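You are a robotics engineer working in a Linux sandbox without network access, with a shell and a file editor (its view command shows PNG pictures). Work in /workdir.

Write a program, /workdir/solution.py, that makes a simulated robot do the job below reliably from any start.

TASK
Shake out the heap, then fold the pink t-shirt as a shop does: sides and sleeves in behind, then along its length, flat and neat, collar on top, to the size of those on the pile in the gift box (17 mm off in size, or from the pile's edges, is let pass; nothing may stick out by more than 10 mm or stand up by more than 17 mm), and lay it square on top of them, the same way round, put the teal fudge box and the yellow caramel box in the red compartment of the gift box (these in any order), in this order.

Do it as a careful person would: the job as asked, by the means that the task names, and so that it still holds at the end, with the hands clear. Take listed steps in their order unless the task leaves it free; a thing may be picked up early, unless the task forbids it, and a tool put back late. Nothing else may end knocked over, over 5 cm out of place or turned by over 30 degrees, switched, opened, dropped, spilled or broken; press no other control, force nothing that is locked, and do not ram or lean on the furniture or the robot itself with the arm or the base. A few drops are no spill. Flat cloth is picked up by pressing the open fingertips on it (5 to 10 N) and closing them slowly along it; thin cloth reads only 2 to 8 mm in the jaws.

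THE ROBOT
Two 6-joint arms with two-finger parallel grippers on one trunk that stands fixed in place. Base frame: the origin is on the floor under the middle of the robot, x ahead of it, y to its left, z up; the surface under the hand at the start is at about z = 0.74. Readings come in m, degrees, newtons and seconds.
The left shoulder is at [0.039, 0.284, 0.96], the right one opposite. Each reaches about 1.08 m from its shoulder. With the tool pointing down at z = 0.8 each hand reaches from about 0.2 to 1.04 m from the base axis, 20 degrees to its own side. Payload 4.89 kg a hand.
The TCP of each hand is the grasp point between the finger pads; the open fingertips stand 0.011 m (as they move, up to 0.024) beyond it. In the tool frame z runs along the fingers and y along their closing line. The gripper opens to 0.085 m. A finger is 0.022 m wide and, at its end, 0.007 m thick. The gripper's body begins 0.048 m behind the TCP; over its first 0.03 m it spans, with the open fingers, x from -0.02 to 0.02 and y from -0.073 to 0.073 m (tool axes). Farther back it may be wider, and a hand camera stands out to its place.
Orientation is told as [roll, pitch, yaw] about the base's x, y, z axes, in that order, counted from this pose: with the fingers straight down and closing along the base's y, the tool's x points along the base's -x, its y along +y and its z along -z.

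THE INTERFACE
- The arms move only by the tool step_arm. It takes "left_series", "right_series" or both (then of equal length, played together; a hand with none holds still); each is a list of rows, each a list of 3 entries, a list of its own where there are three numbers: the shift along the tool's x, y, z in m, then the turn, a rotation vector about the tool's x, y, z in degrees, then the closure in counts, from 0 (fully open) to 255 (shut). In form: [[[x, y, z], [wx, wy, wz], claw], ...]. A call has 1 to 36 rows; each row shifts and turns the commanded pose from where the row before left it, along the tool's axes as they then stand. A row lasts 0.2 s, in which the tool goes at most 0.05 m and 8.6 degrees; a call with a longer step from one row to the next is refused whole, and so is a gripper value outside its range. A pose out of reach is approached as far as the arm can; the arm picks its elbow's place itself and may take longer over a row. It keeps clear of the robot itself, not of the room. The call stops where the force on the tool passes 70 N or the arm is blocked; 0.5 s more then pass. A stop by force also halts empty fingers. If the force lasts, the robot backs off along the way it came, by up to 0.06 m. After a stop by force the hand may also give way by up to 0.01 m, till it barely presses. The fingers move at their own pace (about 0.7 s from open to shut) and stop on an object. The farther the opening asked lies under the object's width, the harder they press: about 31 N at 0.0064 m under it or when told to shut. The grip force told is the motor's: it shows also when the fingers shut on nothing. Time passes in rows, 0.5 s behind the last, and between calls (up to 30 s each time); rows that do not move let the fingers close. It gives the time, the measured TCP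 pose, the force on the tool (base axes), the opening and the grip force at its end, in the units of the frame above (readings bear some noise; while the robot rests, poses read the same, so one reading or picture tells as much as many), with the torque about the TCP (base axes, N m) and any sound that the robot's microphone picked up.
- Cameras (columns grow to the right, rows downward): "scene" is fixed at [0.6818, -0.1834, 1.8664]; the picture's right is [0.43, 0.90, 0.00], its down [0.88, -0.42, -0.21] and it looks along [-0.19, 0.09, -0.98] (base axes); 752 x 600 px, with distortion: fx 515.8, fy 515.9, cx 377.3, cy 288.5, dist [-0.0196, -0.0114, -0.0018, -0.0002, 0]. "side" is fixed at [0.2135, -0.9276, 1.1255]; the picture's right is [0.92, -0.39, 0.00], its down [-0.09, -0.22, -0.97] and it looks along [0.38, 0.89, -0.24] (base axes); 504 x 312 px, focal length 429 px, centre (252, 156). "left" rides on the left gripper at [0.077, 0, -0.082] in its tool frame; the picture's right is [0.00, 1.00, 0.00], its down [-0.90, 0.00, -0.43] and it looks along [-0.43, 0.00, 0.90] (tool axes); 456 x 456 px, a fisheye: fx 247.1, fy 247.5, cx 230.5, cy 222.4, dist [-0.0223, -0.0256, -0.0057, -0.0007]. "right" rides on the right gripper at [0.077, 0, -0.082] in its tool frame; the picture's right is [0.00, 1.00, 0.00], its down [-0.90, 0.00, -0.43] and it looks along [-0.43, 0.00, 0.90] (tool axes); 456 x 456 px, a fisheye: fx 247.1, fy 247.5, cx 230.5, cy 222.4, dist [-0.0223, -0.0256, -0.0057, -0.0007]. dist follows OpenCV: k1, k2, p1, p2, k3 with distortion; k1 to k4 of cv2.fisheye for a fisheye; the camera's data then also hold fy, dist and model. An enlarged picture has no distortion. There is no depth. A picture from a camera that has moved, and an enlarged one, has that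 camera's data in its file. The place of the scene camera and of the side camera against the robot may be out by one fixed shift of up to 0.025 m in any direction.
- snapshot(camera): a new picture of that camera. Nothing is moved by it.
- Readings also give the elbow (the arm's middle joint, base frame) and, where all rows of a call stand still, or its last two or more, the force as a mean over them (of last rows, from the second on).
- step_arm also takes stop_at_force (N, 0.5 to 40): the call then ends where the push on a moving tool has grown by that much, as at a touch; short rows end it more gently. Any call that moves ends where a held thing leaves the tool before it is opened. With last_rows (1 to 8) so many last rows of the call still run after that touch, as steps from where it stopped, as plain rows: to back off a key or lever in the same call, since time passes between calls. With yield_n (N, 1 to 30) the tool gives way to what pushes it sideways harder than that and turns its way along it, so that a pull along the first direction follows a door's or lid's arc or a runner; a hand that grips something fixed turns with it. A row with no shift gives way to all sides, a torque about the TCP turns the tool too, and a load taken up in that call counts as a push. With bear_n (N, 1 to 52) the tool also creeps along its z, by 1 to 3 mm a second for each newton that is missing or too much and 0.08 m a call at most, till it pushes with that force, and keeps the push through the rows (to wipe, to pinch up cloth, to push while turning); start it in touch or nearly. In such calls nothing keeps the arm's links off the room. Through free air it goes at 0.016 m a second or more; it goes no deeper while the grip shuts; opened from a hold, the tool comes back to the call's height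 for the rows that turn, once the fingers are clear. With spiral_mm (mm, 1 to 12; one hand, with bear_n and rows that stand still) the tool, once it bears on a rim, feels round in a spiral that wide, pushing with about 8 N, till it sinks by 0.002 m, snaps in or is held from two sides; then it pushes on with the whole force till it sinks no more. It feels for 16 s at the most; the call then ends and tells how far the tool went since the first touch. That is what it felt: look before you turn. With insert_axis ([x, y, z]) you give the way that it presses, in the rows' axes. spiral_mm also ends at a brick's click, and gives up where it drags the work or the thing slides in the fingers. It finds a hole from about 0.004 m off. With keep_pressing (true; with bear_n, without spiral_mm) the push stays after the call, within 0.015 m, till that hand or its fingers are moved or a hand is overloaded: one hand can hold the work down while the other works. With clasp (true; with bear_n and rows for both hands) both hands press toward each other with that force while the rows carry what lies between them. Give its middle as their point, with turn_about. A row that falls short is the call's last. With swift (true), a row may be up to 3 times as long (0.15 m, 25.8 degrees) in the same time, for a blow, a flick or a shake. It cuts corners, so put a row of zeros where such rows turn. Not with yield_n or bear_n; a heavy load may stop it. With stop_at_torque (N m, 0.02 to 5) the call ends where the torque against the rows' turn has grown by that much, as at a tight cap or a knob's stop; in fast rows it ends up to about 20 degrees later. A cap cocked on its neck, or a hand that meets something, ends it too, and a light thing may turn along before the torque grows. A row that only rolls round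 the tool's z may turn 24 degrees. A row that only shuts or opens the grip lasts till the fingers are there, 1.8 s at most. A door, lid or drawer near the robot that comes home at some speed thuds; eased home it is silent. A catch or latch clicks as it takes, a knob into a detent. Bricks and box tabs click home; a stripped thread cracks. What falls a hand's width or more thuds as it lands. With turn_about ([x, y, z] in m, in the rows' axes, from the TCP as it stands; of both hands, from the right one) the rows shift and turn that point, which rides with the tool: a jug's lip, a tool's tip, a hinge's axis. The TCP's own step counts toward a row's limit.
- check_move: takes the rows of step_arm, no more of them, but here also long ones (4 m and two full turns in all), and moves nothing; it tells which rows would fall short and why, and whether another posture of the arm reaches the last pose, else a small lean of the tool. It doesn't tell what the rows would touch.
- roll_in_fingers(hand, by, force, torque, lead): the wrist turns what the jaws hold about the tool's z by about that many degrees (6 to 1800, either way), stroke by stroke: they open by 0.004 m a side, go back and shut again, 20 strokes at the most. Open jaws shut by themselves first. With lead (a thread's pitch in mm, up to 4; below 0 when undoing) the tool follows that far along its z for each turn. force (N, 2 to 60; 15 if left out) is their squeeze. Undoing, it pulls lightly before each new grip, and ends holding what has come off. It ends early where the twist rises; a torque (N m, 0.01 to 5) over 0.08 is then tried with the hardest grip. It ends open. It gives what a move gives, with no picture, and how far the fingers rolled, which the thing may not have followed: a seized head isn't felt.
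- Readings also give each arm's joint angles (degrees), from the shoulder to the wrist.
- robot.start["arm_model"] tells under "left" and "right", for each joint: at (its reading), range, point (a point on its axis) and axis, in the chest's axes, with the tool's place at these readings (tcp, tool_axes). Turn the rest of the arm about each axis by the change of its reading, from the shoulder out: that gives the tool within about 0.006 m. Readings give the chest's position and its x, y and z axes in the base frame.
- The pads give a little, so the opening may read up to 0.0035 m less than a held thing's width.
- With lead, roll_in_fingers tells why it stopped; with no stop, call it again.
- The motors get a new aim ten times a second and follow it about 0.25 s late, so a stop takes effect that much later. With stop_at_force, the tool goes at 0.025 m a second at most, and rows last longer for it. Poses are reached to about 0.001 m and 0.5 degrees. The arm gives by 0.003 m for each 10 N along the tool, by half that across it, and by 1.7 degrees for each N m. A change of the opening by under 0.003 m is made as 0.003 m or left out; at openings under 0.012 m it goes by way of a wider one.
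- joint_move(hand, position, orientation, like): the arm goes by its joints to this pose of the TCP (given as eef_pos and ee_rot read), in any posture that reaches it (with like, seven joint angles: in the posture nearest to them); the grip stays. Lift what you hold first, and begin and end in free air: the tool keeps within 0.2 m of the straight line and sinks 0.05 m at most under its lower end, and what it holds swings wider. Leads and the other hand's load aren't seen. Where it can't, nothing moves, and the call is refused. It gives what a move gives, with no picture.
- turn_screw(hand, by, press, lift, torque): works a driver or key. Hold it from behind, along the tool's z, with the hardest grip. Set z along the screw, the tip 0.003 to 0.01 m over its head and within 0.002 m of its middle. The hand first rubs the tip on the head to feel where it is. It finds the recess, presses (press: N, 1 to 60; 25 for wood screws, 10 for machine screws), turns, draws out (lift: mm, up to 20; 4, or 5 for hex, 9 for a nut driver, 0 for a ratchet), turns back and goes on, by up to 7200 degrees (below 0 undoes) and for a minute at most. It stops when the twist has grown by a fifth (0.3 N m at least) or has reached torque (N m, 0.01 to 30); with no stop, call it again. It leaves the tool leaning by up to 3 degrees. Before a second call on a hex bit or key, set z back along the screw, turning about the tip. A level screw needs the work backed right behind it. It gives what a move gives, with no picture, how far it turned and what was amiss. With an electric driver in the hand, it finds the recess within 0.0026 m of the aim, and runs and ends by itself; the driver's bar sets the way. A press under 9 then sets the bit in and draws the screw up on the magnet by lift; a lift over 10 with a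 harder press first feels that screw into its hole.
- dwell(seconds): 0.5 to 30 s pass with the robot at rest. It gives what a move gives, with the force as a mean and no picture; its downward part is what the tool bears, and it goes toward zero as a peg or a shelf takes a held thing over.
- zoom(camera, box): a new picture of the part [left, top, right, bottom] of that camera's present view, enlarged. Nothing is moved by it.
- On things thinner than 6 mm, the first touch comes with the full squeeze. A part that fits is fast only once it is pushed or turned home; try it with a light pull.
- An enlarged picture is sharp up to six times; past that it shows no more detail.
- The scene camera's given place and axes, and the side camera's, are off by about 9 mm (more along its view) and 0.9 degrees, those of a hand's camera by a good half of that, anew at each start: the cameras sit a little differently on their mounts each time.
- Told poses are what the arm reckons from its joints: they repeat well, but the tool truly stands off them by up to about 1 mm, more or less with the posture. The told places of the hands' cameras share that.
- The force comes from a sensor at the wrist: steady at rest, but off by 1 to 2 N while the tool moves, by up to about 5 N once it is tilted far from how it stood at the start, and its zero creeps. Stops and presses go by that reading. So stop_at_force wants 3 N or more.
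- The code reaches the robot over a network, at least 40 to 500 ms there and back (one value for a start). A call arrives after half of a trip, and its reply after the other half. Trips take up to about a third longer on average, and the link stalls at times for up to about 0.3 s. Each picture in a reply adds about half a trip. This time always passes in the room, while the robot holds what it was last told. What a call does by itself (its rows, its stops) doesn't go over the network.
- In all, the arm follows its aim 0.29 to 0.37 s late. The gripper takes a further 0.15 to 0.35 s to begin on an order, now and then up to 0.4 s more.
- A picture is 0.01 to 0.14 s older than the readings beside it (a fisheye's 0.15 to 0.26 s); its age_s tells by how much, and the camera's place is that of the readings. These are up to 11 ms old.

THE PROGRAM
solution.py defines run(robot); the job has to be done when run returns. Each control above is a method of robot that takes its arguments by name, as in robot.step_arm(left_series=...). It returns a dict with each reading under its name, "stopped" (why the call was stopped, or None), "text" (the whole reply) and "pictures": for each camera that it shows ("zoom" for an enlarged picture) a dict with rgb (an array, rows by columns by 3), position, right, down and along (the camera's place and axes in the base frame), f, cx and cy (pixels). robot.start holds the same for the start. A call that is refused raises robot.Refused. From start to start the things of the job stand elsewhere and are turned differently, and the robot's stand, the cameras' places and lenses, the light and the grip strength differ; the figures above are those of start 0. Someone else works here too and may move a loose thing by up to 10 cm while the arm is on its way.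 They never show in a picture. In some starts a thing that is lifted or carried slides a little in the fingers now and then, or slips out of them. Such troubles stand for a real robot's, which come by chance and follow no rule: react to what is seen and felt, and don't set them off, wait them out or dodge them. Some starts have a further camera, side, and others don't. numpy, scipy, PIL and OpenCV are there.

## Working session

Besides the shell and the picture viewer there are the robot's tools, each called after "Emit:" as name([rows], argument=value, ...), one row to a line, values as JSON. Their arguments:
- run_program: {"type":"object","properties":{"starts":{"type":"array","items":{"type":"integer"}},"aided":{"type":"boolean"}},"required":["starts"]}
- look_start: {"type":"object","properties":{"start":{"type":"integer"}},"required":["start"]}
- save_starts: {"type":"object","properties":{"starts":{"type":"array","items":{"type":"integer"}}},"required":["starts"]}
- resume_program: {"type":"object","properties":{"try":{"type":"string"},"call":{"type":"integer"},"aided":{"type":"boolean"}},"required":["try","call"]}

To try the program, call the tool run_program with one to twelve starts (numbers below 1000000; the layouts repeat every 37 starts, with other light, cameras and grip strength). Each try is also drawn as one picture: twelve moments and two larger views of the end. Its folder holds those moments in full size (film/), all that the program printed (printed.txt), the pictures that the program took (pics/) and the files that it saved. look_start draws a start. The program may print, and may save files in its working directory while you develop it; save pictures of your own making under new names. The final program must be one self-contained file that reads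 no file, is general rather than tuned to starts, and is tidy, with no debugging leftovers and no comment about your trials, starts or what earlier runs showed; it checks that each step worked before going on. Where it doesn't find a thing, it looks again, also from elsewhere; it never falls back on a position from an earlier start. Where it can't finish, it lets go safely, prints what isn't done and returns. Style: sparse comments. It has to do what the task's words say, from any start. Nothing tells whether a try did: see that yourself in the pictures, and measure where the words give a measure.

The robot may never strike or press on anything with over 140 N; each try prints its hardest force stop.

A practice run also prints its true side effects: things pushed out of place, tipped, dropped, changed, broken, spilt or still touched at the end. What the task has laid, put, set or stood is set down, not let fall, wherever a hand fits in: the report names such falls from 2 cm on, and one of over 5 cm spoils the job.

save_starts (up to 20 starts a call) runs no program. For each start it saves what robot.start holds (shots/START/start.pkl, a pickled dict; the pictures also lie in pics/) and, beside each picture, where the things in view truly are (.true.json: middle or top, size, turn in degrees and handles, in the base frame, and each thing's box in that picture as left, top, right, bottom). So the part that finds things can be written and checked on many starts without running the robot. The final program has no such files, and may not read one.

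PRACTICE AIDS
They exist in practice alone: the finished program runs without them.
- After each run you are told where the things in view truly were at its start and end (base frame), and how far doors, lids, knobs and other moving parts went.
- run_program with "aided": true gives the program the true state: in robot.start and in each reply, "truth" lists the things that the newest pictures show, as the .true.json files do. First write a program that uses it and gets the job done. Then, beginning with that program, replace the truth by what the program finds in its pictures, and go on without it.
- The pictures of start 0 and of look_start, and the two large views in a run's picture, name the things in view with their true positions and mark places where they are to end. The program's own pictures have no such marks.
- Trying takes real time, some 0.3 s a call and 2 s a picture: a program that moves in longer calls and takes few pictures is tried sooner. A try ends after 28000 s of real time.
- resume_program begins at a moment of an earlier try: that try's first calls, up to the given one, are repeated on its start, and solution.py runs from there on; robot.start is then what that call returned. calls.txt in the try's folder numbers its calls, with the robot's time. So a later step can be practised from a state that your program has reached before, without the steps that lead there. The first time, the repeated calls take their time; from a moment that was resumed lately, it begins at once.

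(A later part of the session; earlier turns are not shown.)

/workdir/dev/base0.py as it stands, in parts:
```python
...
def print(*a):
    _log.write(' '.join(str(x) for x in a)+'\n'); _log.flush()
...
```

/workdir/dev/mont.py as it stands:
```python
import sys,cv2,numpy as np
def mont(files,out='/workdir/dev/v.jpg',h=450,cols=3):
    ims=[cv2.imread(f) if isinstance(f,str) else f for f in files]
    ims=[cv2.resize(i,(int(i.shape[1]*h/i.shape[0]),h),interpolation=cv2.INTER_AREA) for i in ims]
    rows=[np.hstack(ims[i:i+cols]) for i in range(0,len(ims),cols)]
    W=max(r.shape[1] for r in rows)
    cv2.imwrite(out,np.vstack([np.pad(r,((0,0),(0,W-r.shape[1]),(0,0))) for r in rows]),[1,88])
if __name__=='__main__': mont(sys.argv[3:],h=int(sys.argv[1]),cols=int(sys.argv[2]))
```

```bash
cd /workdir && cat dev/spy.py dev/dbg.py; cat dev/sheet.py; cat dev/lg.sh
```

```text
import pickle, traceback
_run=run
class G: views={}; last=None; robot=None; site=None; V={}
def wrapm(cls,name,after=None,before=None):
    f=getattr(cls,name)
    def g(s,*a,**k):
        if before: before(s,*a,**k)
        r=f(s,*a,**k)
        if after: after(s,r,*a,**k)
        return r
    g.__name__=name; setattr(cls,name,g)
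def fr(f): return None if f is None else f'({f.origin[0]:.4f},{f.origin[1]:.4f}) yaw {f.yaw:.1f} size {f.length:.4f} x {f.width:.4f}'
def _gap(A,ways,**kw):
    still={h:(A.position(h),A.axes(h)) for h in HANDS}
    g=min(A.gap({**still,**t}) for t,_ in A.path({h:w if isinstance(w,list) else [w] for h,w in ways.items()},0.05,15.0))
    if g<0.02: LOG('  gap',round(g,3))
wrapm(Arms,'go',before=_gap)
def _view(s,v,h):
    G.last=v; G.views[G.robot.n]=dict(v.__dict__)
wrapm(Eyes,'view',_view)
def plan(c,half,z,yaw): cv2.imwrite(f'plan_{G.robot.n:03d}.png',G.last.plan(Grid(c,half,0.001,yaw),z)[:,:,::-1])
def extra(p,half,cams=('side',)):
    for name in cams:
        c=G.robot.start['pictures'].get(name)
        if not c: continue
        v=View(c); u=v.project(p); r=half*c['f']/norm(p-v.position); H,Wd=v.rgb.shape[:2]; ry=r*(0.6 if name=='side' else 0.9)
        box=[int(x) for x in (max(0,u[0]-r),max(0,u[1]-ry),min(Wd,u[0]+r),min(H,u[1]+ry))]
        if box[2]-box[0]>30 and box[3]-box[1]>30:
            cv2.imwrite(f'{name}_{G.robot.n:03d}.png',G.robot.zoom(camera=name,box=box)['pictures']['zoom']['rgb'][:,:,::-1])
wrapm(Eyes,'true_height',lambda s,r,h,*a: LOG('HEIGHT',h,s.offset[h].round(4)))
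def _site(s,r,a): G.site=s; LOG('SITE',{h:o.round(4) for h,o in s.eyes.offset.items()},'bench',fr(s.bench),'edge',fr(s.edge)); LOG('STYLE',s.shallow,round(s.shoulder_line,3),'bench',s.bench.origin.round(3),round(s.bench.yaw))
wrapm(Site,'__init__',_site)
wrapm(Site,'measure_pile',lambda s,r: LOG('PILE',fr(s.pile),'| COMP',fr(s.compartment)))
def _follow(s,r,*a): LOG('FOLLOW',fr(s.pile),'| COMP',fr(s.compartment)); plan(s.pile.at(-0.06),0.24,PILE_TOP+0.018,s.pile.yaw)
wrapm(Site,'follow_box',_follow)
def _see(s,r,z=0.745,h=0):
    plan(s.middle,0.3,z,s.bench.yaw); q=s.bench.of(r[1]); LOG('SEEN',q.min(0).round(3),q.max(0).round(3),'body',fr(body_of(r[1],s.bench)))
wrapm(Folder,'see',_see)
wrapm(Folder,'fold_grips',lambda s,r,*a: LOG('GRIPS',{h:(round(y),l.round()) for h,(y,l) in r.items()}))
def _bundle(s,view,o,frame,z):
    b=squared(o,frame); LOG('BUNDLE',fr(b),'out %.4f print %.4f'%(sticking_out(o,b),print_area(view,o,z)),'vs pile',G.site.pile.of(b.origin).round(4),round(b.yaw-G.site.pile.yaw,1))
wrapm(Folder,'see_bundle',before=_bundle)
for _n in 'take_up shake_by_one_cuff take_second_cuff shake_by_both_cuffs smooth fold_left fold_right fold_length lay_on_pile square_up put_down'.split():
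    wrapm(Folder,_n,before=lambda s,*a,_n=_n: LOG('STEP',_n,'call',G.robot.n))
wrapm(Folder,'take_second_cuff',lambda s,r,*a: plan(s.middle+0.05*s.bench.left,0.3,0.75,s.bench.yaw))
wrapm(Packer,'move',before=lambda s,h,l,p,*a: LOG('MOVE',h,p.round(3),a))
def _locate(s,r,c):
    T=G.robot.T and G.robot.th(c); LOG('LID',c,r[0],fr(r[1]),*(['err',(1000*r[1].of(T['centre'][:2])).round(1),round(wrap(r[1].yaw-T['yaw'],180),1)] if T else []))
wrapm(Packer,'locate',_locate)
_fc=find_cuff
def find_cuff(*a):
    r=_fc(*a); LOG('CUFF %.1f'%r[0],fr(r[1]),r[2]); return r
_si=Setback.__init__
def _init(s,*a): _si(s,*a); LOG('SETBACK',type(s).__name__,*a)
Setback.__init__=_init
def main(robot): _run(robot)
def run(robot):
    G.robot=robot=Spy(robot)
    try: main(robot)
    except Exception:
        LOG(traceback.format_exc())
        if type(robot.r).__name__=='Fake': raise
    finally: pickle.dump(G.views,open('views.pkl','wb'))

import time


_log=open('log.txt','w')
def LOG(*a):
    _log.write(' '.join(str(x) for x in a)+'\n'); _log.flush()
class Spy:
    def __init__(s,r):
        s.r=r; s.start=r.start; s.Refused=r.Refused; s.n=0; s.t0=time.time(); s.T={}; s.keep(r.start)
    def keep(s,o):
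        for t in o.get('truth') or []: s.T[t['name']]=t
    def __getattr__(s,name):
        f=getattr(s.r,name)
        def call(**kw):
            o=f(**kw); s.n+=1; s.keep(o)
            n=max([len(v) for k,v in kw.items() if k.endswith('series')]+[0])
            opt={k:v for k,v in kw.items() if not k.endswith('series')}
            LOG(f"[{s.n}] {name} n={n} {opt} wall {time.time()-s.t0:.0f} t={o.get('time')}")
            for h in HANDS:
                if h+'_series' in kw: LOG('    ',h,o[h+'_eef_pos'],o[h+'_ee_rot'],o[h+'_ft_force'],o[h+'_opening'],o[h+'_grasp_force'])
            for ln in o['text'].split('\n'):
                if ln and not ln.startswith(('left_','right_','time','chest','pictures','left joints allow','right joints allow','truth','taken','stops so far')) and 'f, cx and cy' not in ln: LOG('     >',ln[:200])
            if name=='step_arm' or name=='zoom':
                for t in o.get('truth') or []:
                    if 'pink' in t['name'] and t!=getattr(s,'_l',None): LOG('    T',t['own_corners'],t['neck'],t['lies_open'],t['top_z']); s._l=t
            return o
        return call
    def th(s,k): return next(v for n,v in s.T.items() if k in n)
def zoom_at(robot,c,p,half):
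    d=np.asarray(p)-c['position']; z=d@c['along']; u=np.array([c['cx']+c['f']*(d@c['right'])/z,c['cy']+c['f']*(d@c['down'])/z]); r=half*c['f']/z
    return robot.zoom(camera='scene',box=[int(x) for x in (max(0,u[0]-r),max(0,u[1]-r),min(752,u[0]+r),min(600,u[1]+r))])['pictures']['zoom']
"""sheet.py RUN [h] [first] [last] [starts]: one row of plans a start"""
import sys,glob,cv2,numpy as np
run=sys.argv[1]; h,a,b=(int(x) for x in (sys.argv[2:5]+['250','0','7'][len(sys.argv[2:5]):])); rows=[]
for d in ([f'/workdir/runs/{run}_start{s}' for s in sys.argv[5:]] or sorted(glob.glob(f'/workdir/runs/{run}_start*'))):
    ims=[cv2.resize(cv2.imread(f),(h,h),interpolation=cv2.INTER_AREA) for f in sorted(glob.glob(d+'/plan_*.png'))[a:b]]
    row=np.hstack(ims+[np.zeros((h,h,3),np.uint8)]*(b-a-len(ims))); cv2.putText(row,d.split('start')[1],(4,22),0,0.8,(0,0,0),2); rows.append(row)
cv2.imwrite('/workdir/dev/v.jpg',np.vstack(rows),[1,85])
#!/bin/bash
# brief log of a run
grep -v -E '^\[|^     (left|right)|^    T|^     >' /workdir/runs/$1/log.txt | cut -c1-${2:-170}
```

```bash
cd /workdir && for s in 13 14 9 4 17 15; do echo "=== $s"; grep -E "STEP|CUFF|SETB|SEEN" runs/025_start$s/log.txt | cut -c1-110 | tr '\n' ';' ; echo; done; cat dev/spans.py; python3 dev/spans.py 025; python3 dev/sheet.py 025 300 0 5 13 14 9 4 17 15
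```

```text
=== 13
STEP take_up call 15;CUFF -1.6 (0.7398,-0.2807) yaw 53.9 size 0.0000 x 0.0000 -1.0;CUFF -0.3 (0.7388,-0.2802) yaw 53.1 size 0.0000 x 0.0000 -1.0;STEP shake_by_one_cuff call 19;STEP take_second_cuff call 21;CUFF -10.8 (0.6763,-0.0546) yaw -240.9 size 0.0000 x 0.0000 -1.0;STEP shake_by_both_cuffs call 26;STEP take_second_cuff call 32;CUFF 1.0 (0.6953,-0.0608) yaw 88.1 size 0.0000 x 0.0000 -1.0;STEP take_second_cuff call 43;CUFF 0.6 (0.7308,-0.3088) yaw 2.9 size 0.0000 x 0.0000 -1.0;SETBACK Setback its other cuff isn't to be seen;STEP put_down call 45;
=== 14
STEP take_up call 15;CUFF 2.7 (0.7222,-0.3253) yaw 64.3 size 0.0000 x 0.0000 -1.0;CUFF 3.5 (0.7212,-0.3248) yaw 63.4 size 0.0000 x 0.0000 -1.0;CUFF 2.7 (0.7205,-0.3268) yaw 65.2 size 0.0000 x 0.0000 -1.0;STEP shake_by_one_cuff call 20;STEP take_second_cuff call 22;CUFF 0.3 (0.6615,-0.0553) yaw 49.1 size 0.0000 x 0.0000 1.0;STEP shake_by_both_cuffs call 27;SETBACK Setback the shirt slipped;STEP put_down call 29;
=== 9
STEP take_up call 15;CUFF 1.4 (0.8493,-0.3116) yaw 26.6 size 0.0000 x 0.0000 -1.0;CUFF 1.2 (0.8493,-0.3106) yaw 26.6 size 0.0000 x 0.0000 -1.0;CUFF 1.8 (0.8462,-0.3114) yaw 29.1 size 0.0000 x 0.0000 -1.0;STEP shake_by_one_cuff call 20;STEP take_second_cuff call 22;CUFF -0.7 (0.6530,-0.0540) yaw 40.9 size 0.0000 x 0.0000 1.0;STEP shake_by_both_cuffs call 27;STEP smooth call 33;SEEN [-0.06 -0.27] [0.28  0.242] body (0.6197,-0.1596) yaw 11.5 size 0.3232 x 0.3441;SETBACK Setback its hem doesn't lie open;STEP put_down call 35;
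=== 4
STEP take_up call 15;CUFF 2.5 (0.8566,-0.3801) yaw 49.7 size 0.0000 x 0.0000 -1.0;CUFF 2.7 (0.8566,-0.3801) yaw 49.7 size 0.0000 x 0.0000 -1.0;CUFF 1.4 (0.8518,-0.3796) yaw 52.4 size 0.0000 x 0.0000 -1.0;STEP shake_by_one_cuff call 20;STEP take_second_cuff call 22;CUFF -4.2 (0.6711,-0.2283) yaw 46.4 size 0.0000 x 0.0000 -1.0;STEP shake_by_both_cuffs call 27;STEP smooth call 33;SEEN [-0.034 -0.223] [0.274 0.251] body (0.6235,-0.3192) yaw -17.5 size 0.2996 x 0.3185;SETBACK Setback an arm was stopped;STEP put_down call 39;
=== 17
STEP take_up call 15;CUFF -1.9 (0.9486,-0.2832) yaw 60.9 size 0.0000 x 0.0000 -1.0;CUFF -0.7 (0.9481,-0.2832) yaw 61.3 size 0.0000 x 0.0000 -1.0;STEP shake_by_one_cuff call 19;STEP take_second_cuff call 21;CUFF -6.1 (0.6172,0.0531) yaw 54.5 size 0.0000 x 0.0000 1.0;STEP shake_by_both_cuffs call 26;STEP take_second_cuff call 32;CUFF -1.3 (0.7572,0.0032) yaw 81.3 size 0.0000 x 0.0000 -1.0;STEP take_second_cuff call 43;CUFF -1.3 (0.7807,-0.0013) yaw 0.0 size 0.0000 x 0.0000 1.0;STEP take_second_cuff call 54;CUFF -1.3 (0.7422,-0.0153) yaw 82.3 size 0.0000 x 0.0000 -1.0;SETBACK Setback it doesn't hang by both cuffs;STEP put_down call 59;
=== 15
STEP take_up call 15;CUFF 1.0 (1.1140,-0.3185) yaw 27.8 size 0.0000 x 0.0000 -1.0;CUFF 0.9 (1.1115,-0.3165) yaw 28.7 size 0.0000 x 0.0000 -1.0;STEP shake_by_one_cuff call 19;STEP take_second_cuff call 21;CUFF -2.9 (0.8282,0.0156) yaw -240.0 size 0.0000 x 0.0000 -1.0;STEP shake_by_both_cuffs call 26;STEP take_second_cuff call 32;CUFF -2.7 (0.8832,0.0050) yaw 87.1 size 0.0000 x 0.0000 -1.0;STEP take_second_cuff call 43;CUFF -0.9 (0.9222,-0.0195) yaw -1.9 size 0.0000 x 0.0000 1.0;STEP take_second_cuff call 54;CUFF -4.4 (0.8937,-0.0540) yaw 81.3 size 0.0000 x 0.0000 -1.0;SETBACK Missed the fingers closed on nothing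;STEP take_second_cuff call 61;CUFF -3.0 (0.8897,-0.0525) yaw 80.4 size 0.0000 x 0.0000 -1.0;SETBACK Setback it doesn't hang by both cuffs;STEP put_down call 66;
import re,json,sys,glob,numpy as np
for d in sorted(sum((glob.glob(f'/workdir/runs/{r}_start*') for r in sys.argv[1:]),[])):
    L=open(d+'/log.txt').read().split('\n'); pos={}; F={}; on=False; out=[]; stop=False
    for l in L:
        if l.startswith('['): on="'stop_at_force': 3}" in l and step=='shake_by_both_cuffs'
        m=re.match(r'STEP (\w+)',l)
        if m: step=m[1]
        m=re.match(r'     (left|right) (\[[^\]]*\]) (\[[^\]]*\]) (\[[^\]]*\])',l)
        if m: pos[m[1]]=np.array(json.loads(m[2])); F[m[1]]=json.loads(m[4])[1]
        m=re.match(r'\s*T (\[\[.*\]\]) (\[[^\]]*\])',l)
        if m and on:
            T=np.array(json.loads(m[1])+[json.loads(m[2])]); N=['hem0','hem1','cuff2','cuff3','neck']; on=False
            out.append(' '.join(f"{h[0]}:{N[np.linalg.norm(T-pos[h],axis=1).argmin()]}({1000*np.linalg.norm(T-pos[h],axis=1).min():.0f})" for h in ('right','left'))+f" span {np.linalg.norm(pos['left']-pos['right']):.3f} F {F['left']} {F['right']}")
    for o in out: print(d.split('/')[-1],o)
025_start10 r:cuff2(26) l:cuff3(24) span 0.479 F -1.7 1.3
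025_start12 r:cuff2(21) l:cuff3(59) span 0.470 F -1.7 2.2
025_start13 r:cuff2(37) l:hem0(25) span 0.539 F -1.9 2.3
025_start14 r:cuff2(21) l:cuff2(494) span 0.487 F 0.1 -0.5
025_start15 r:cuff3(31) l:hem1(38) span 0.509 F -1.5 0.8
025_start17 r:cuff2(33) l:hem0(21) span 0.539 F -0.9 0.9
025_start2 r:cuff2(24) l:cuff3(28) span 0.481 F -2.5 2.3
025_start3 r:cuff2(25) l:cuff3(5) span 0.497 F -2.3 2.3
025_start4 r:cuff2(24) l:cuff3(63) span 0.468 F -1.7 1.8
025_start6 r:cuff2(22) l:cuff3(58) span 0.478 F -2.4 3.3
025_start8 r:cuff2(22) l:cuff3(66) span 0.474 F -2.3 2.5
025_start9 r:cuff2(28) l:hem0(32) span 0.499 F -2.3 2.1
```

View /workdir/dev/v.jpg

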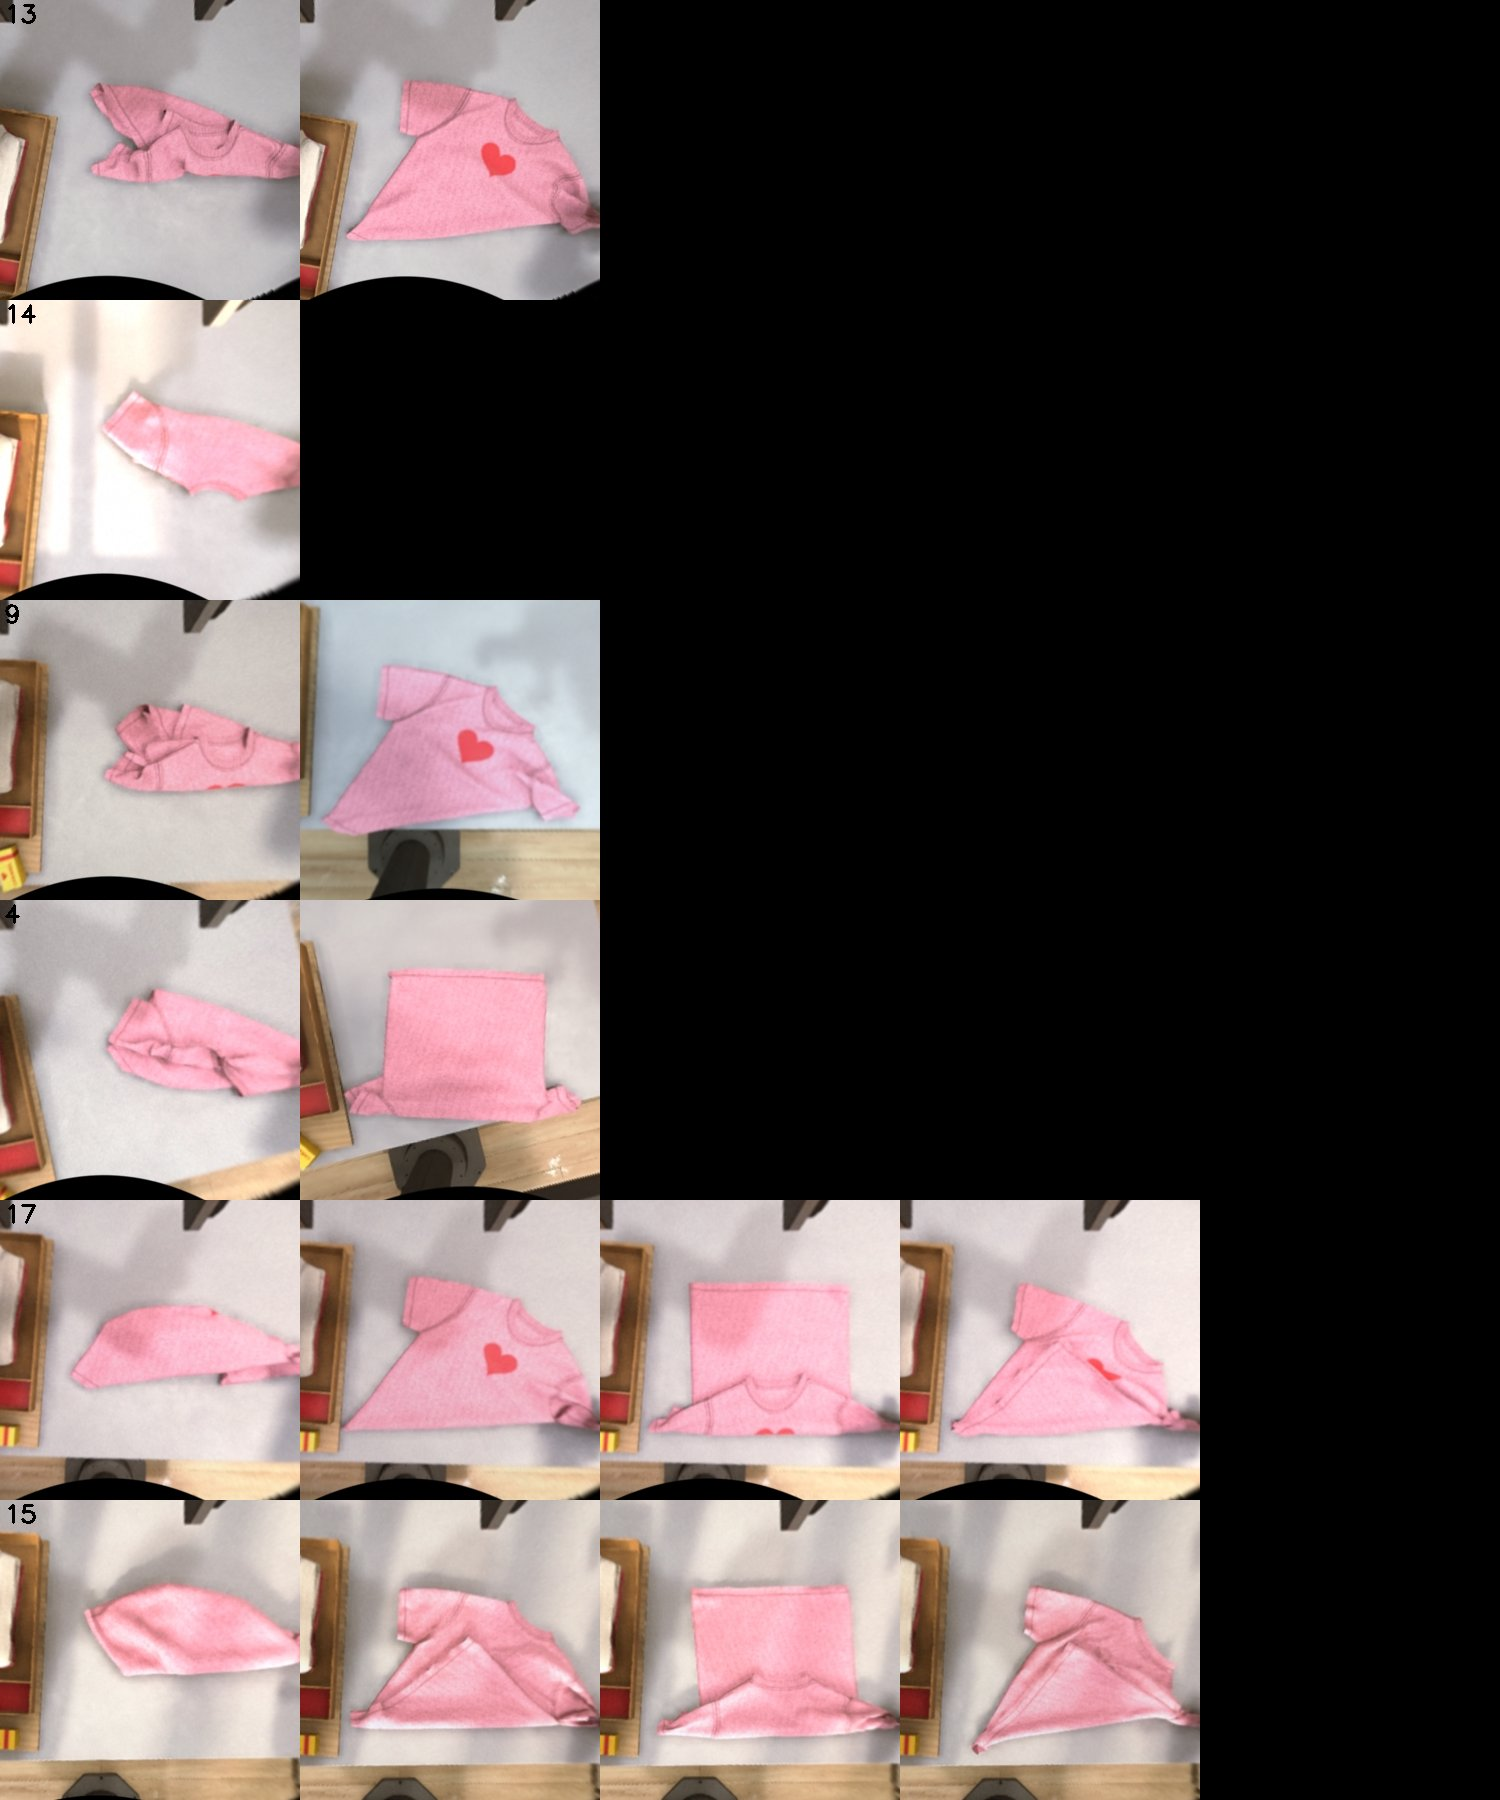

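```bash
cd /workdir && grep -A22 "STEP smooth" runs/025_start4/log.txt | tail -12 | cut -c1-250; grep -A14 -E "^\[39\]" runs/025_start4/log.txt | cut -c1-250| head -8; echo; dev/lg.sh 025_start2 | tail -22 | head -10; dev/lg.sh 025_start3 | grep -v '^  ' | tail -16; python3 dev/sheet.py 025 380 1 5 2 3 10
```

```text
     right [0.5704, -0.4386, 0.7652] [0.1, 0.0, -104.9] [1.4, -0.2, 1.1] 0.0395 0.0
    T [[0.661, -0.16, 0.742], [0.576, -0.452, 0.746], [0.301, -0.467, 0.726], [0.453, -0.028, 0.742]] [0.44, -0.276, 0.742] 0.7 0.765
[38] step_arm n=1 {'bear_n': 7.0} wall 713 t=76.2
     left [0.6401, -0.177, 0.7656] [-0.2, -0.1, -105.1] [-0.8, 0.1, 6.8] 0.0046 21.8
     right [0.5702, -0.4384, 0.7664] [0.1, -0.1, -105.0] [-0.6, 0.2, 6.8] 0.0034 21.7
    T [[0.646, -0.157, 0.742], [0.568, -0.45, 0.748], [0.3, -0.465, 0.727], [0.453, -0.028, 0.742]] [0.44, -0.276, 0.742] 0.68 0.766
[39] step_arm n=29 {} wall 770 t=82.3
     left [0.8239, -0.2225, 0.8132] [55.9, -20.4, -115.0] [-3.2, -0.4, 1.3] 0.0046 21.4
     right [0.7714, -0.4985, 0.7952] [0.0, 0.2, -104.3] [0.4, -0.1, 1.0] 0.0034 22.3
     > the left forearm leant on something, up to 38 N
     > stopped in row 28 (left hand): the arm was blocked (forearm on something outside); the commanded pose is now the measured one
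    T [[0.85, -0.219, 0.793], [0.769, -0.51, 0.777], [0.484, -0.511, 0.748], [0.609, -0.059, 0.751]] [0.505, -0.288, 0.742] 0.79 0.816
[39] step_arm n=29 {} wall 770 t=82.3
     left [0.8239, -0.2225, 0.8132] [55.9, -20.4, -115.0] [-3.2, -0.4, 1.3] 0.0046 21.4
     right [0.7714, -0.4985, 0.7952] [0.0, 0.2, -104.3] [0.4, -0.1, 1.0] 0.0034 22.3
     > the left forearm leant on something, up to 38 N
     > stopped in row 28 (left hand): the arm was blocked (forearm on something outside); the commanded pose is now the measured one
    T [[0.85, -0.219, 0.793], [0.769, -0.51, 0.777], [0.484, -0.511, 0.748], [0.609, -0.059, 0.751]] [0.505, -0.288, 0.742] 0.79 0.816
SETBACK Setback an arm was stopped
STEP put_down call 39

         ~~~~^^^^^^^
  File "solution.py", line 1384, in main
    F.work()
    ~~~~~~^^
  File "solution.py", line 783, in work
    self.repeat_if_missed(step)
    ~~~~~~~~~~~~~~~~~~~~~^^^^^^
  File "solution.py", line 795, in repeat_if_missed
    return step()
  File "solution.py", line 1303, in g
STEP fold_right call 53
SEEN [ 0.127 -0.242] [0.562 0.093] body (0.9172,-0.1937) yaw 1.6 size 0.4276 x 0.2445
GRIPS {'left': (-28, array([ 29., -16.])), 'right': (17, array([11.,  3.]))}
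STEP fold_length call 61
SEEN [ 0.13 -0.08] [0.564 0.087] body (0.9250,-0.1633) yaw 0.2 size 0.4320 x 0.1651
SETBACK Missed the fingers closed on nothing
STEP fold_length call 68
SEEN [ 0.133 -0.082] [0.559 0.087] body (0.9194,-0.1631) yaw 0.7 size 0.4244 x 0.1657
SETBACK Missed the fingers closed on nothing
STEP fold_length call 75
SEEN [ 0.134 -0.082] [0.559 0.088] body (0.9201,-0.1644) yaw 0.2 size 0.4230 x 0.1666
SETBACK Missed the fingers closed on nothing
STEP put_down call 82
Traceback (most recent call last):
<run_path>.Missed: the fingers closed on nothing
```

View /workdir/dev/v.jpg

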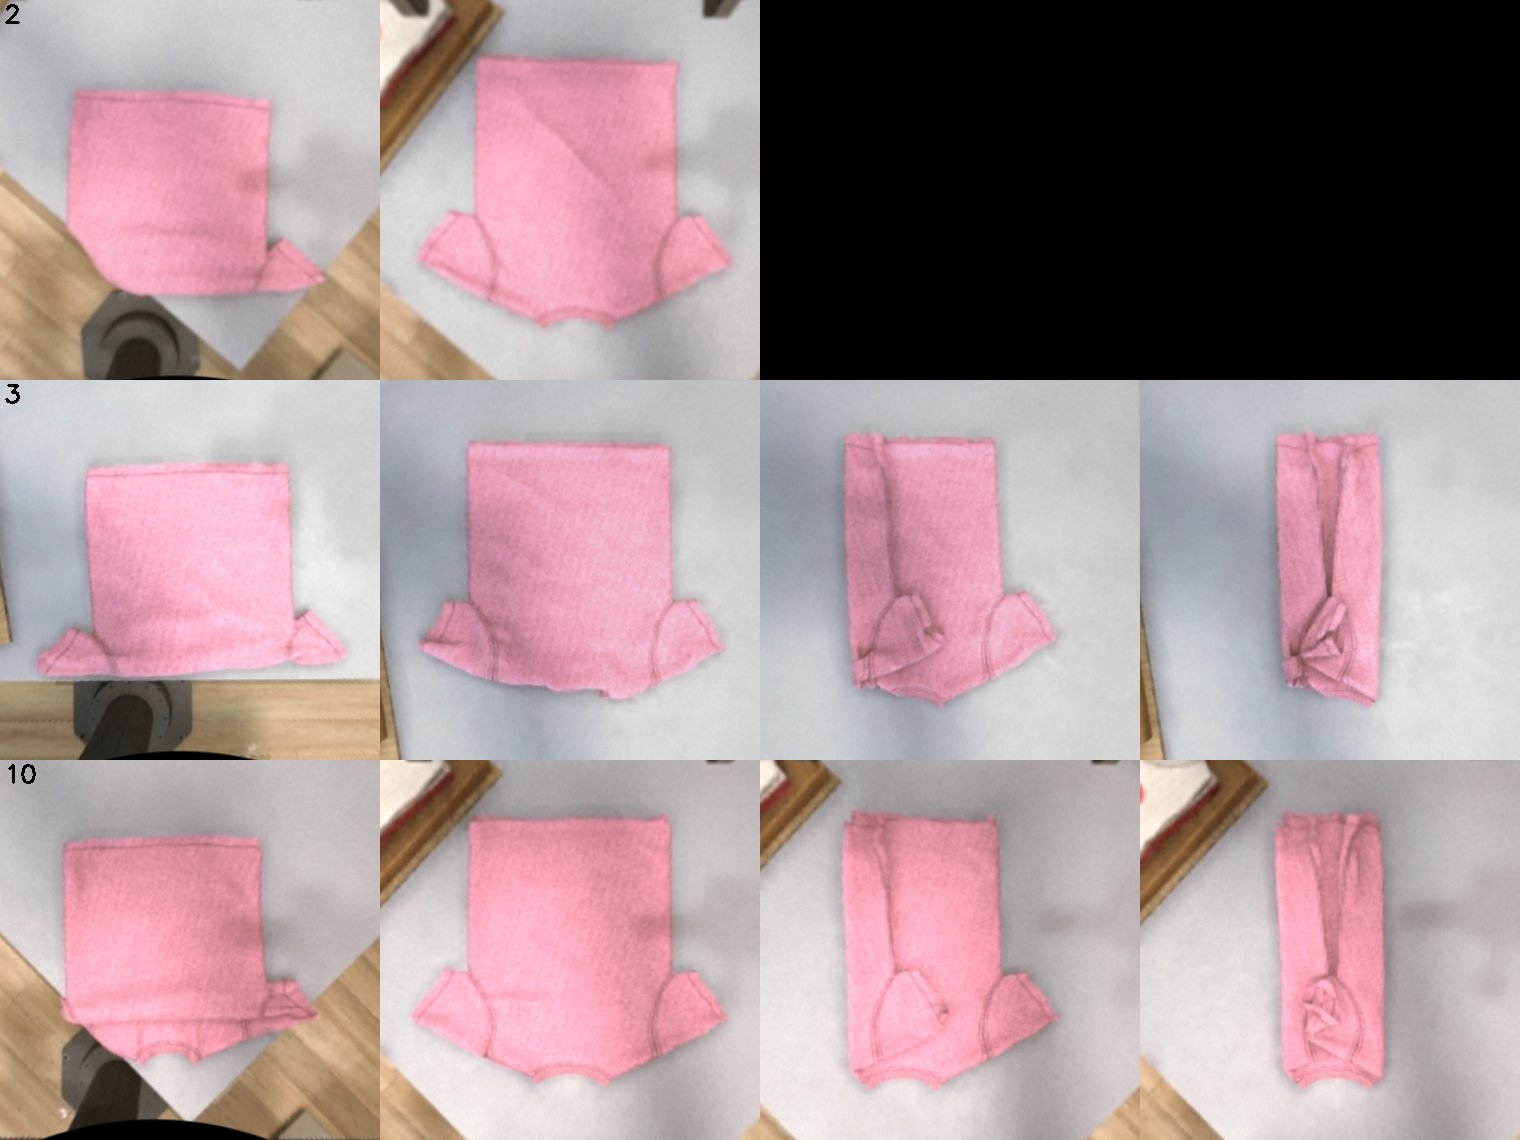

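```bash
cd /workdir && ls runs | sed 's/_start.*//' | uniq -c | tr '\n' ' '; echo; for r in 016 017 018 019 020 021 022 023 024; do for d in runs/${r}_start*; do [ -f $d/log.txt ] && grep -H -E "^RESULT" $d/log.txt | head -1 | sed 's/runs\///; s/\/log.txt:RESULT//' | cut -c1-170; done; done; grep -n -A28 "def move_bundle" old/src_019/50_shirt.py
```

```text
      1 002       1 003       4 004       9 005       2 006       5 007       1 008       1 009       1 010       6 011      10 012      10 013       6 014       6 015      12 016       1 017       8 018       3 019       2 020       4 021       1 022       1 023       8 024      12 025 
021_start5  top 0.84 corners [[-75, -82], [99, -84], [95, 102], [-68, 100]] z [0.817, 0.803, 0.811, 0.815] hem [[93, 38], [80, -77]] neck [73.  4.]
021_start51  top 0.839 corners [[-70, -99], [112, -86], [100, 95], [-67, 101]] z [0.806, 0.791, 0.813, 0.817] hem [[92, 37], [88, -51]] neck [ 83. -14.]
021_start7  top 0.843 corners [[-60, -87], [112, -84], [116, 90], [-61, 100]] z [0.805, 0.802, 0.787, 0.804] hem [[87, 36], [93, -21]] neck [103.   1.]
021_start9  top 0.839 corners [[-63, -93], [103, -89], [132, 90], [-54, 108]] z [0.816, 0.825, 0.784, 0.8] hem [[108, 35], [86, -71]] neck [85.  2.]
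023_start51  top 0.826 corners [[-104, 98], [-101, -99], [105, -87], [94, 108]] z [0.805, 0.798, 0.804, 0.806] hem [[77, 37], [62, -47]] neck [101.   0.]
024_start0  top 0.828 corners [[-106, -80], [90, -104], [89, 86], [-97, 89]] z [0.805, 0.808, 0.81, 0.805] hem [[67, 19], [63, -11]] neck [91.  4.]
024_start1  top 0.836 corners [[-107, 80], [-104, -84], [105, -82], [83, 97]] z [0.822, 0.816, 0.805, 0.808] hem [[47, 8], [48, -24]] neck [102.  12.]
024_start10  top 0.833 corners [[-99, 81], [-101, -84], [98, -103], [91, 96]] z [0.801, 0.812, 0.803, 0.802] hem [[55, 63], [63, -5]] neck [94. -9.]
024_start11  top 0.827 corners [[-103, 78], [-95, -86], [115, -68], [83, 101]] z [0.806, 0.807, 0.815, 0.811] hem [[75, 35], [82, -31]] neck [102.  10.]
319:    def move_bundle(self, bundle, z):
320-        """Lifts the folded shirt by its shoulders, lets its fold down on the pile's near end, and lays it forward."""
321-        pile, half, inset = self.site.pile, 0.065, 0.036
322-        grip = Frame(bundle.at(bundle.length / 2 - inset), bundle.yaw)
323-        self.pinch_across(grip, half, 0.06, z + 0.006)
324-        half += 0.001
325-        hanging = bundle.length - 0.05
326-        self.middle = bundle.origin
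327-        self.carry([self.pair(grip, -0.03, z + 0.07, half), self.pair(grip, -0.15, z + 0.22, half),
328-                    self.pair(grip, -0.17, PILE_TOP + hanging + 0.04, half)])
329-        self.middle = pile.origin
330-        start, end = -bundle.length / 2 - 0.02, bundle.length / 2 - inset - 0.012
331-        way = [(start, hanging + 0.04)] + [(start, hanging + 0.02)] * 3
332-        self.carry([self.pair(pile, u, PILE_TOP + height, half) for u, height in way], step=0.035)
333-        way = ((start + 0.015, hanging), (start + 0.065, hanging - 0.025), (end - 0.025, 0.05), (end, 0.015))
334-        self.carry([self.pair(pile, u, PILE_TOP + height, half) for u, height in way], step=0.03)
335-        self.let_go(HANDS, 0.045, 0.05 * pile.along)
336-
337-    def square_up(self):
338-        """Checks the shirt against the pile's edges, and lays it anew where it is off."""
339-        z = PILE_TOP + 0.018
340-        for tries_left in (2, 1, 0):
341-            view = self.site.follow_box()
342-            pile, outline = self.site.pile, find_cloth(view, self.site.pile.origin, 0.3, z=z)
343-            if outline is None:
344-                raise Setback("it isn't on the pile")
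345-            bundle = self.see_bundle(view, outline, pile, z)
346-            u, v = pile.of(outline).T
347-            off = np.array([u.max(), -u.min(), v.max(), -v.min()]) - np.repeat([pile.length, pile.width], 2) / 2
```

```bash
cd /workdir && python3 - <<'E'
import glob,cv2,numpy as np
rows=[]
for s in (10,12,6,8):
    d=f'runs/025_start{s}'; P=sorted(glob.glob(d+'/plan_*.png'))
    ims=[cv2.imread(f) for f in P[4:8]]
    def crop(im):
        h=im.shape[0]; c=h//2
        return im
    ims=[cv2.resize(im[60:-60,60:-60] if im.shape[0]>500 else im[:380,50:-50],(380,380),interpolation=cv2.INTER_AREA) for im in ims]
    rows.append(np.hstack(ims))
cv2.imwrite('dev/v.jpg',np.vstack(rows),[1,88])
E
python3 -c "
import json,glob
print(open(sorted(glob.glob('/workdir/shots/0/pics/*scene*.true.json'))[0]).read()[:1500].replace('\n','').replace('  ',''))"
```

```text
{"time_s": 0.0, "things": [{"name": "pink t-shirt", "centre": [0.827, -0.43, 0.772], "corners": [[0.738, -0.514, 0.743], [0.79, -0.537, 0.744], [0.938, -0.367, 0.748], [0.858, -0.326, 0.742]], "top_z": 0.851, "own_corners": [[0.842, -0.508, 0.741], [0.825, -0.437, 0.741], [0.919, -0.368, 0.741], [0.758, -0.495, 0.741]], "lies_open": 0.21, "neck": [0.839, -0.344, 0.745], "box": [239, 471, 351, 568]}, {"name": "teal fudge box", "centre": [0.43, 0.329, 0.76], "size": [0.075, 0.036, 0.024], "yaw": -94.0, "tilt": 0, "foot_top_z": [0.748, 0.772], "box": [514, 185, 553, 213]}, {"name": "red compartment of the gift box", "top": [0.505, 0.264, 0.752], "size": [0.242, 0.056], "yaw": -94.0}, {"name": "yellow caramel box", "centre": [0.409, 0.198, 0.76], "size": [0.075, 0.036, 0.024], "yaw": -90.0, "tilt": 0, "foot_top_z": [0.748, 0.772], "box": [458, 199, 497, 229]}, {"name": "folded white t-shirt", "centre": [0.668,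 0.252, 0.783], "size": [0.189, 0.229, 0.021], "yaw": -93.0, "tilt": 0, "foot_top_z": [0.773, 0.794], "box": [501, 247, 615, 361]}, {"name": "folded red t-shirt", "centre": [0.674, 0.249, 0.762], "size": [0.189, 0.229, 0.021], "yaw": -94.0, "tilt": 0, "foot_top_z": [0.75, 0.774], "box": [501, 277, 601, 363]}, {"name": "brown gift box", "centre": [0.641, 0.255, 0.762], "size": [0.25, 0.335, 0.028], "yaw": -94.0, "tilt": 0, "foot_top_z": [0.748, 0.776], "box": [466, 206, 639, 388]}, {"name": "present board", "centre": [0.608, 0.257, 0.744], "size": [0.27, 0.42, 0.008], "yaw": 
```

View /workdir/dev/v.jpg

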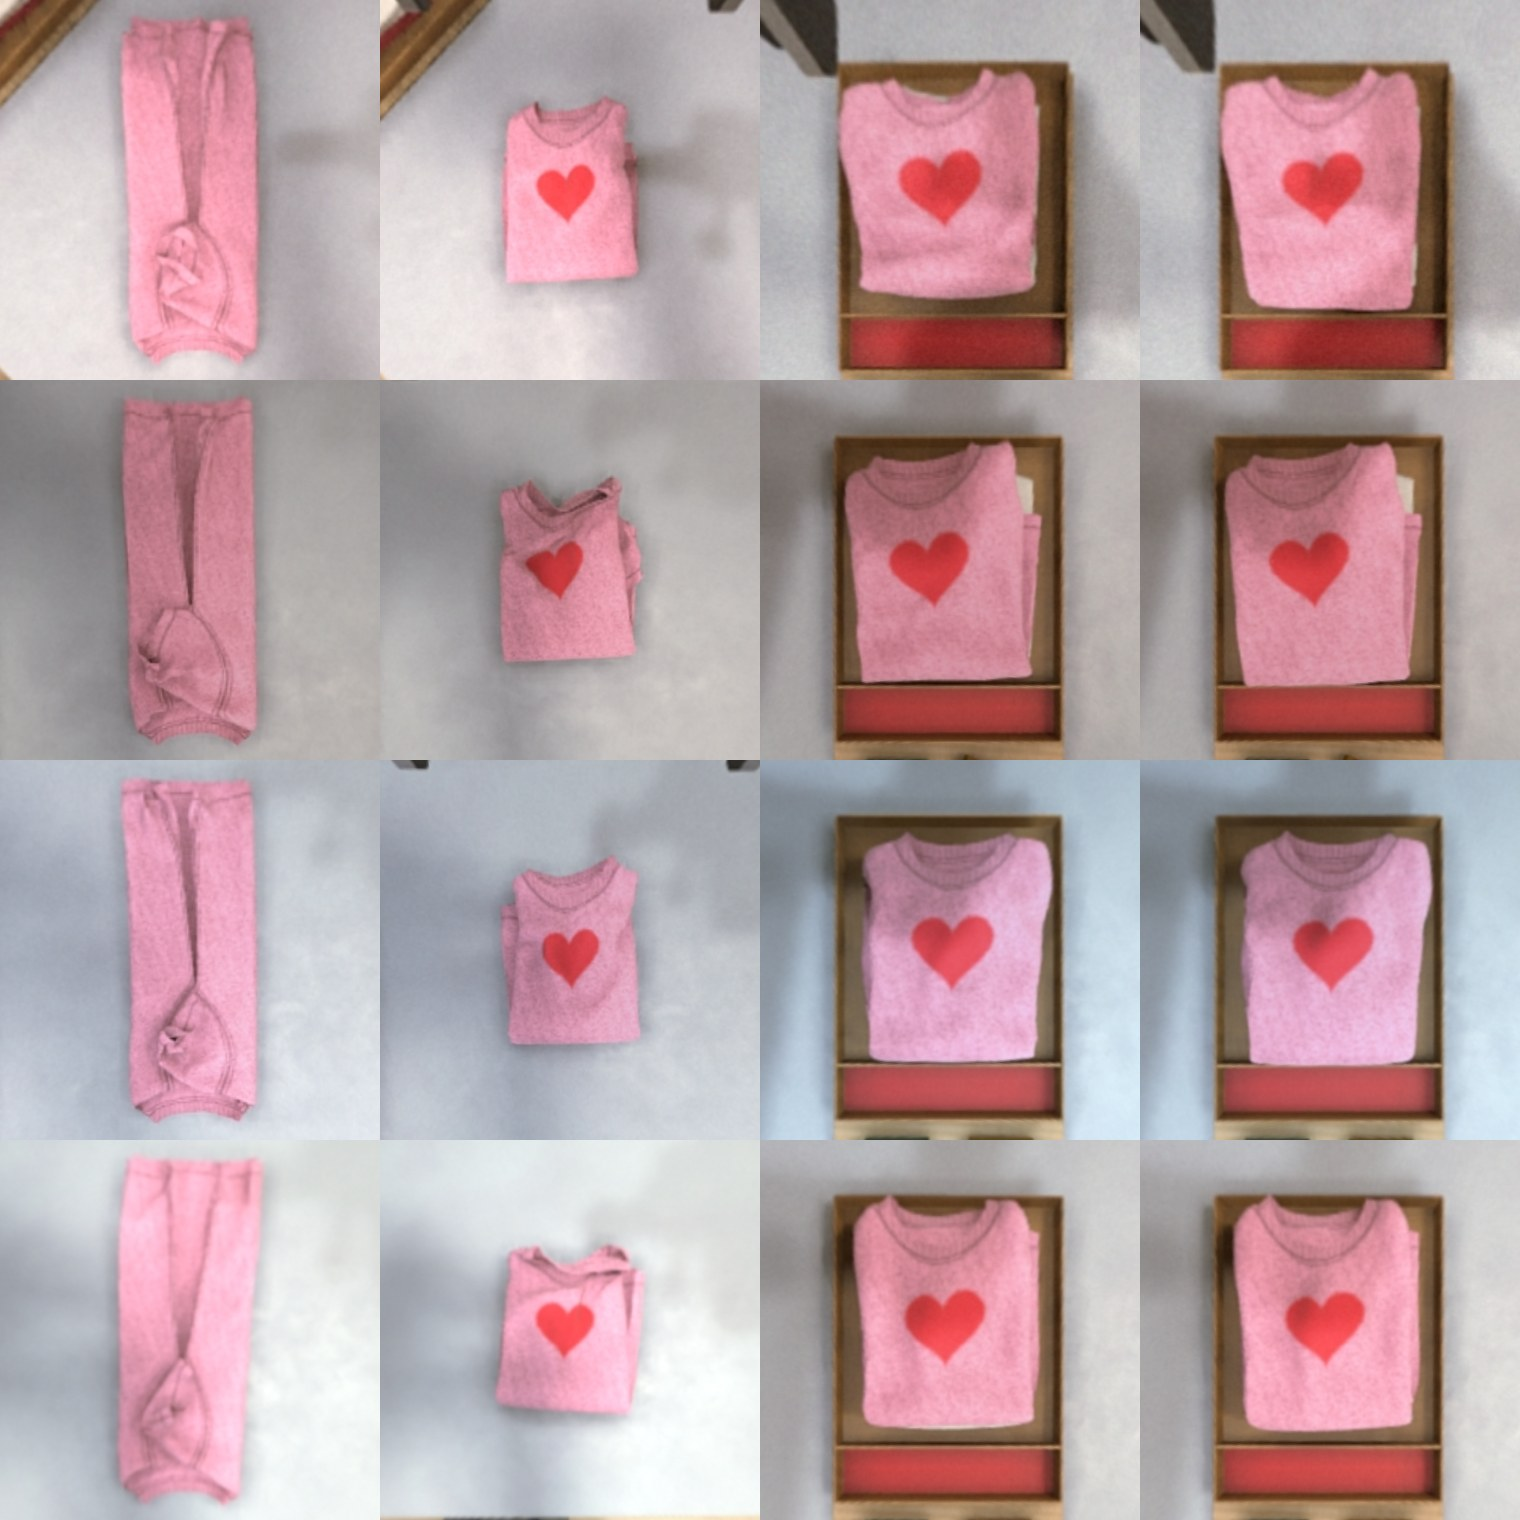

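```bash
cd /workdir && ls dev; cat dev/lib.py | head -40; for s in $(seq 0 19); do f=$(ls -d runs/0*_start$s 2>/dev/null | while read d; do grep -l "^SITE" $d/log.txt 2>/dev/null; done | tail -1); [ -n "$f" ] && echo "$s $(grep '^SITE' $f | sed 's/.*edge//; s/size.*//') $(grep -m1 '^PILE' $f | sed 's/size[^|]*//g')"; done
```

```text
base0.py
carry.py
dbg.py
e1.py
e2.py
e3.py
e4.py
e5.py
e6.py
e7.py
e8.py
end.py
fake.py
full.py
held.py
known.py
lg.sh
lib.py
m0.jpg
m12.jpg
m18.jpg
m6.jpg
mkstate.py
mont.py
probe.py
res.py
sheet.py
side.jpg
spans.py
spy.py
state.py
sum.sh
sweets.py
v.jpg
v1.py
v2.jpg
var.py
viz.py
import glob,json,pickle,sys,os
for _f in sorted(glob.glob('/workdir/src/*.py')): exec(open(_f).read())
sys.path.insert(0,'/workdir/dev')
from viz import load
from mont import mont
def start(i): return pickle.load(open(f'/workdir/shots/{i}/start.pkl','rb'))
def truth(i):
    T={}
    for f in glob.glob(f'/workdir/shots/{i}/pics/*.true.json'):
        for t in json.load(open(f))['things']: T[t['name']]=t
    return lambda k: next((v for n,v in T.items() if k in n),None)
def bgr(x): return np.ascontiguousarray(x[:,:,::-1])
def gray(x,lo,hi): return cv2.cvtColor(np.clip((x-lo)/(hi-lo)*255,0,255).astype(np.uint8),cv2.COLOR_GRAY2BGR)
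def views(run):
    out={}
    for k,d in pickle.load(open(f'/workdir/runs/{run}/views.pkl','rb')).items():
        v=View.__new__(View); v.__dict__.update(d); out[k]=v
    return out
def px(g,p): return tuple(int(round(x)) for x in g.pixel(p))
exec(open('/workdir/dev/known.py').read())
f3=lambda x: np.round(np.array(x)*1000).astype(int).tolist()
import re
def logged(run):
    """call number -> last truth at or before it"""
    out={}; n=0; T=None
    for l in open(f'/workdir/runs/{run}/log.txt'):
        m=re.match(r'\[(\d+)\]',l)
        if m: n=int(m[1]); out[n]=T
        if l.startswith('    T'):
            m=re.match(r'\s*T (\[\[.*\]\]) (\[[^\]]*\])',l); T=np.array(json.loads(m[1])+[json.loads(m[2])]); out[n]=T
    return out
def bench_of(run):
    l=next(l for l in open(f'/workdir/runs/{run}/log.txt') if l.startswith('OFFSET'))
    m=re.search(r"bench \{'origin': array\(\[([^,]*),([^\]]*)\]\), 'yaw': (?:np.float64\()?([-0-9.e]*)",l); return Frame([float(m[1]),float(m[2])],float(m[3]))
0  (0.3649,-0.1458) yaw 0.1  PILE (0.6655,0.2522) yaw -3.4 | COMP (0.5028,0.2642) yaw 86.6 
1  (0.2580,-0.1548) yaw 0.8  PILE (0.5626,0.2809) yaw 3.0 | COMP (0.3995,0.2732) yaw 93.0 
2  (0.5108,0.0066) yaw -44.5  PILE (1.0433,0.1033) yaw -41.4 | COMP (0.9210,0.2097) yaw 48.6 
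3  (0.3013,-0.1951) yaw -0.7  PILE (0.6209,0.2658) yaw 9.1 | COMP (0.4589,0.2407) yaw 99.1 
4  (0.3067,-0.3009) yaw 0.7  PILE (0.6166,0.1116) yaw -2.4 | COMP (0.4531,0.1195) yaw 87.6 
5  (0.2760,-0.1363) yaw -0.3  PILE (0.5658,0.2384) yaw -7.1 | COMP (0.4040,0.2598) yaw 82.9 
6  (0.3627,-0.2287) yaw -0.4  PILE (0.6663,0.2086) yaw 2.7 | COMP (0.5029,0.2025) yaw 92.7 
7  (0.3171,-0.0855) yaw -0.3  PILE (0.6199,0.3169) yaw -3.2 | COMP (0.4564,0.3263) yaw 86.8 
8  (0.4154,-0.2097) yaw -0.8  PILE (0.7069,0.2213) yaw 0.8 | COMP (0.5427,0.2202) yaw 90.8 
9  (0.3124,-0.1562) yaw -0.5  PILE (0.6181,0.2452) yaw -2.7 | COMP (0.4554,0.2542) yaw 87.3 
10  (0.4467,0.0691) yaw -44.7  PILE (0.9706,0.1759) yaw -41.8 | COMP (0.8493,0.2842) yaw 48.2 
11  (0.2663,-0.1848) yaw 0.1  PILE (0.5627,0.2632) yaw 4.1 | COMP (0.3991,0.2519) yaw 94.1 
12  (0.2435,0.1735) yaw 2.0  PILE (0.5113,0.1828) yaw 1.9 | COMP (0.3482,0.1786) yaw 91.9 
13  (0.2504,0.2198) yaw -8.1  PILE (0.5181,0.1815) yaw -8.2 | COMP (0.3571,0.2064) yaw 81.8 
14  (0.2373,0.2428) yaw -3.9  PILE (0.5114,0.2237) yaw -3.9 | COMP (0.3482,0.2363) yaw 86.1 
15  (0.5561,-0.1544) yaw -0.4  PILE (0.8649,0.2443) yaw -3.4 | COMP (0.7009,0.2551) yaw 86.6 
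16  0.273 PILE (0.5622,0.1786) yaw 0.3 | COMP (0.3955,0.1790) yaw 90.3 
17  (0.4069,-0.1448) yaw 0.9  PILE (0.7107,0.2543) yaw -3.4 | COMP (0.5480,0.2652) yaw 86.6 
```

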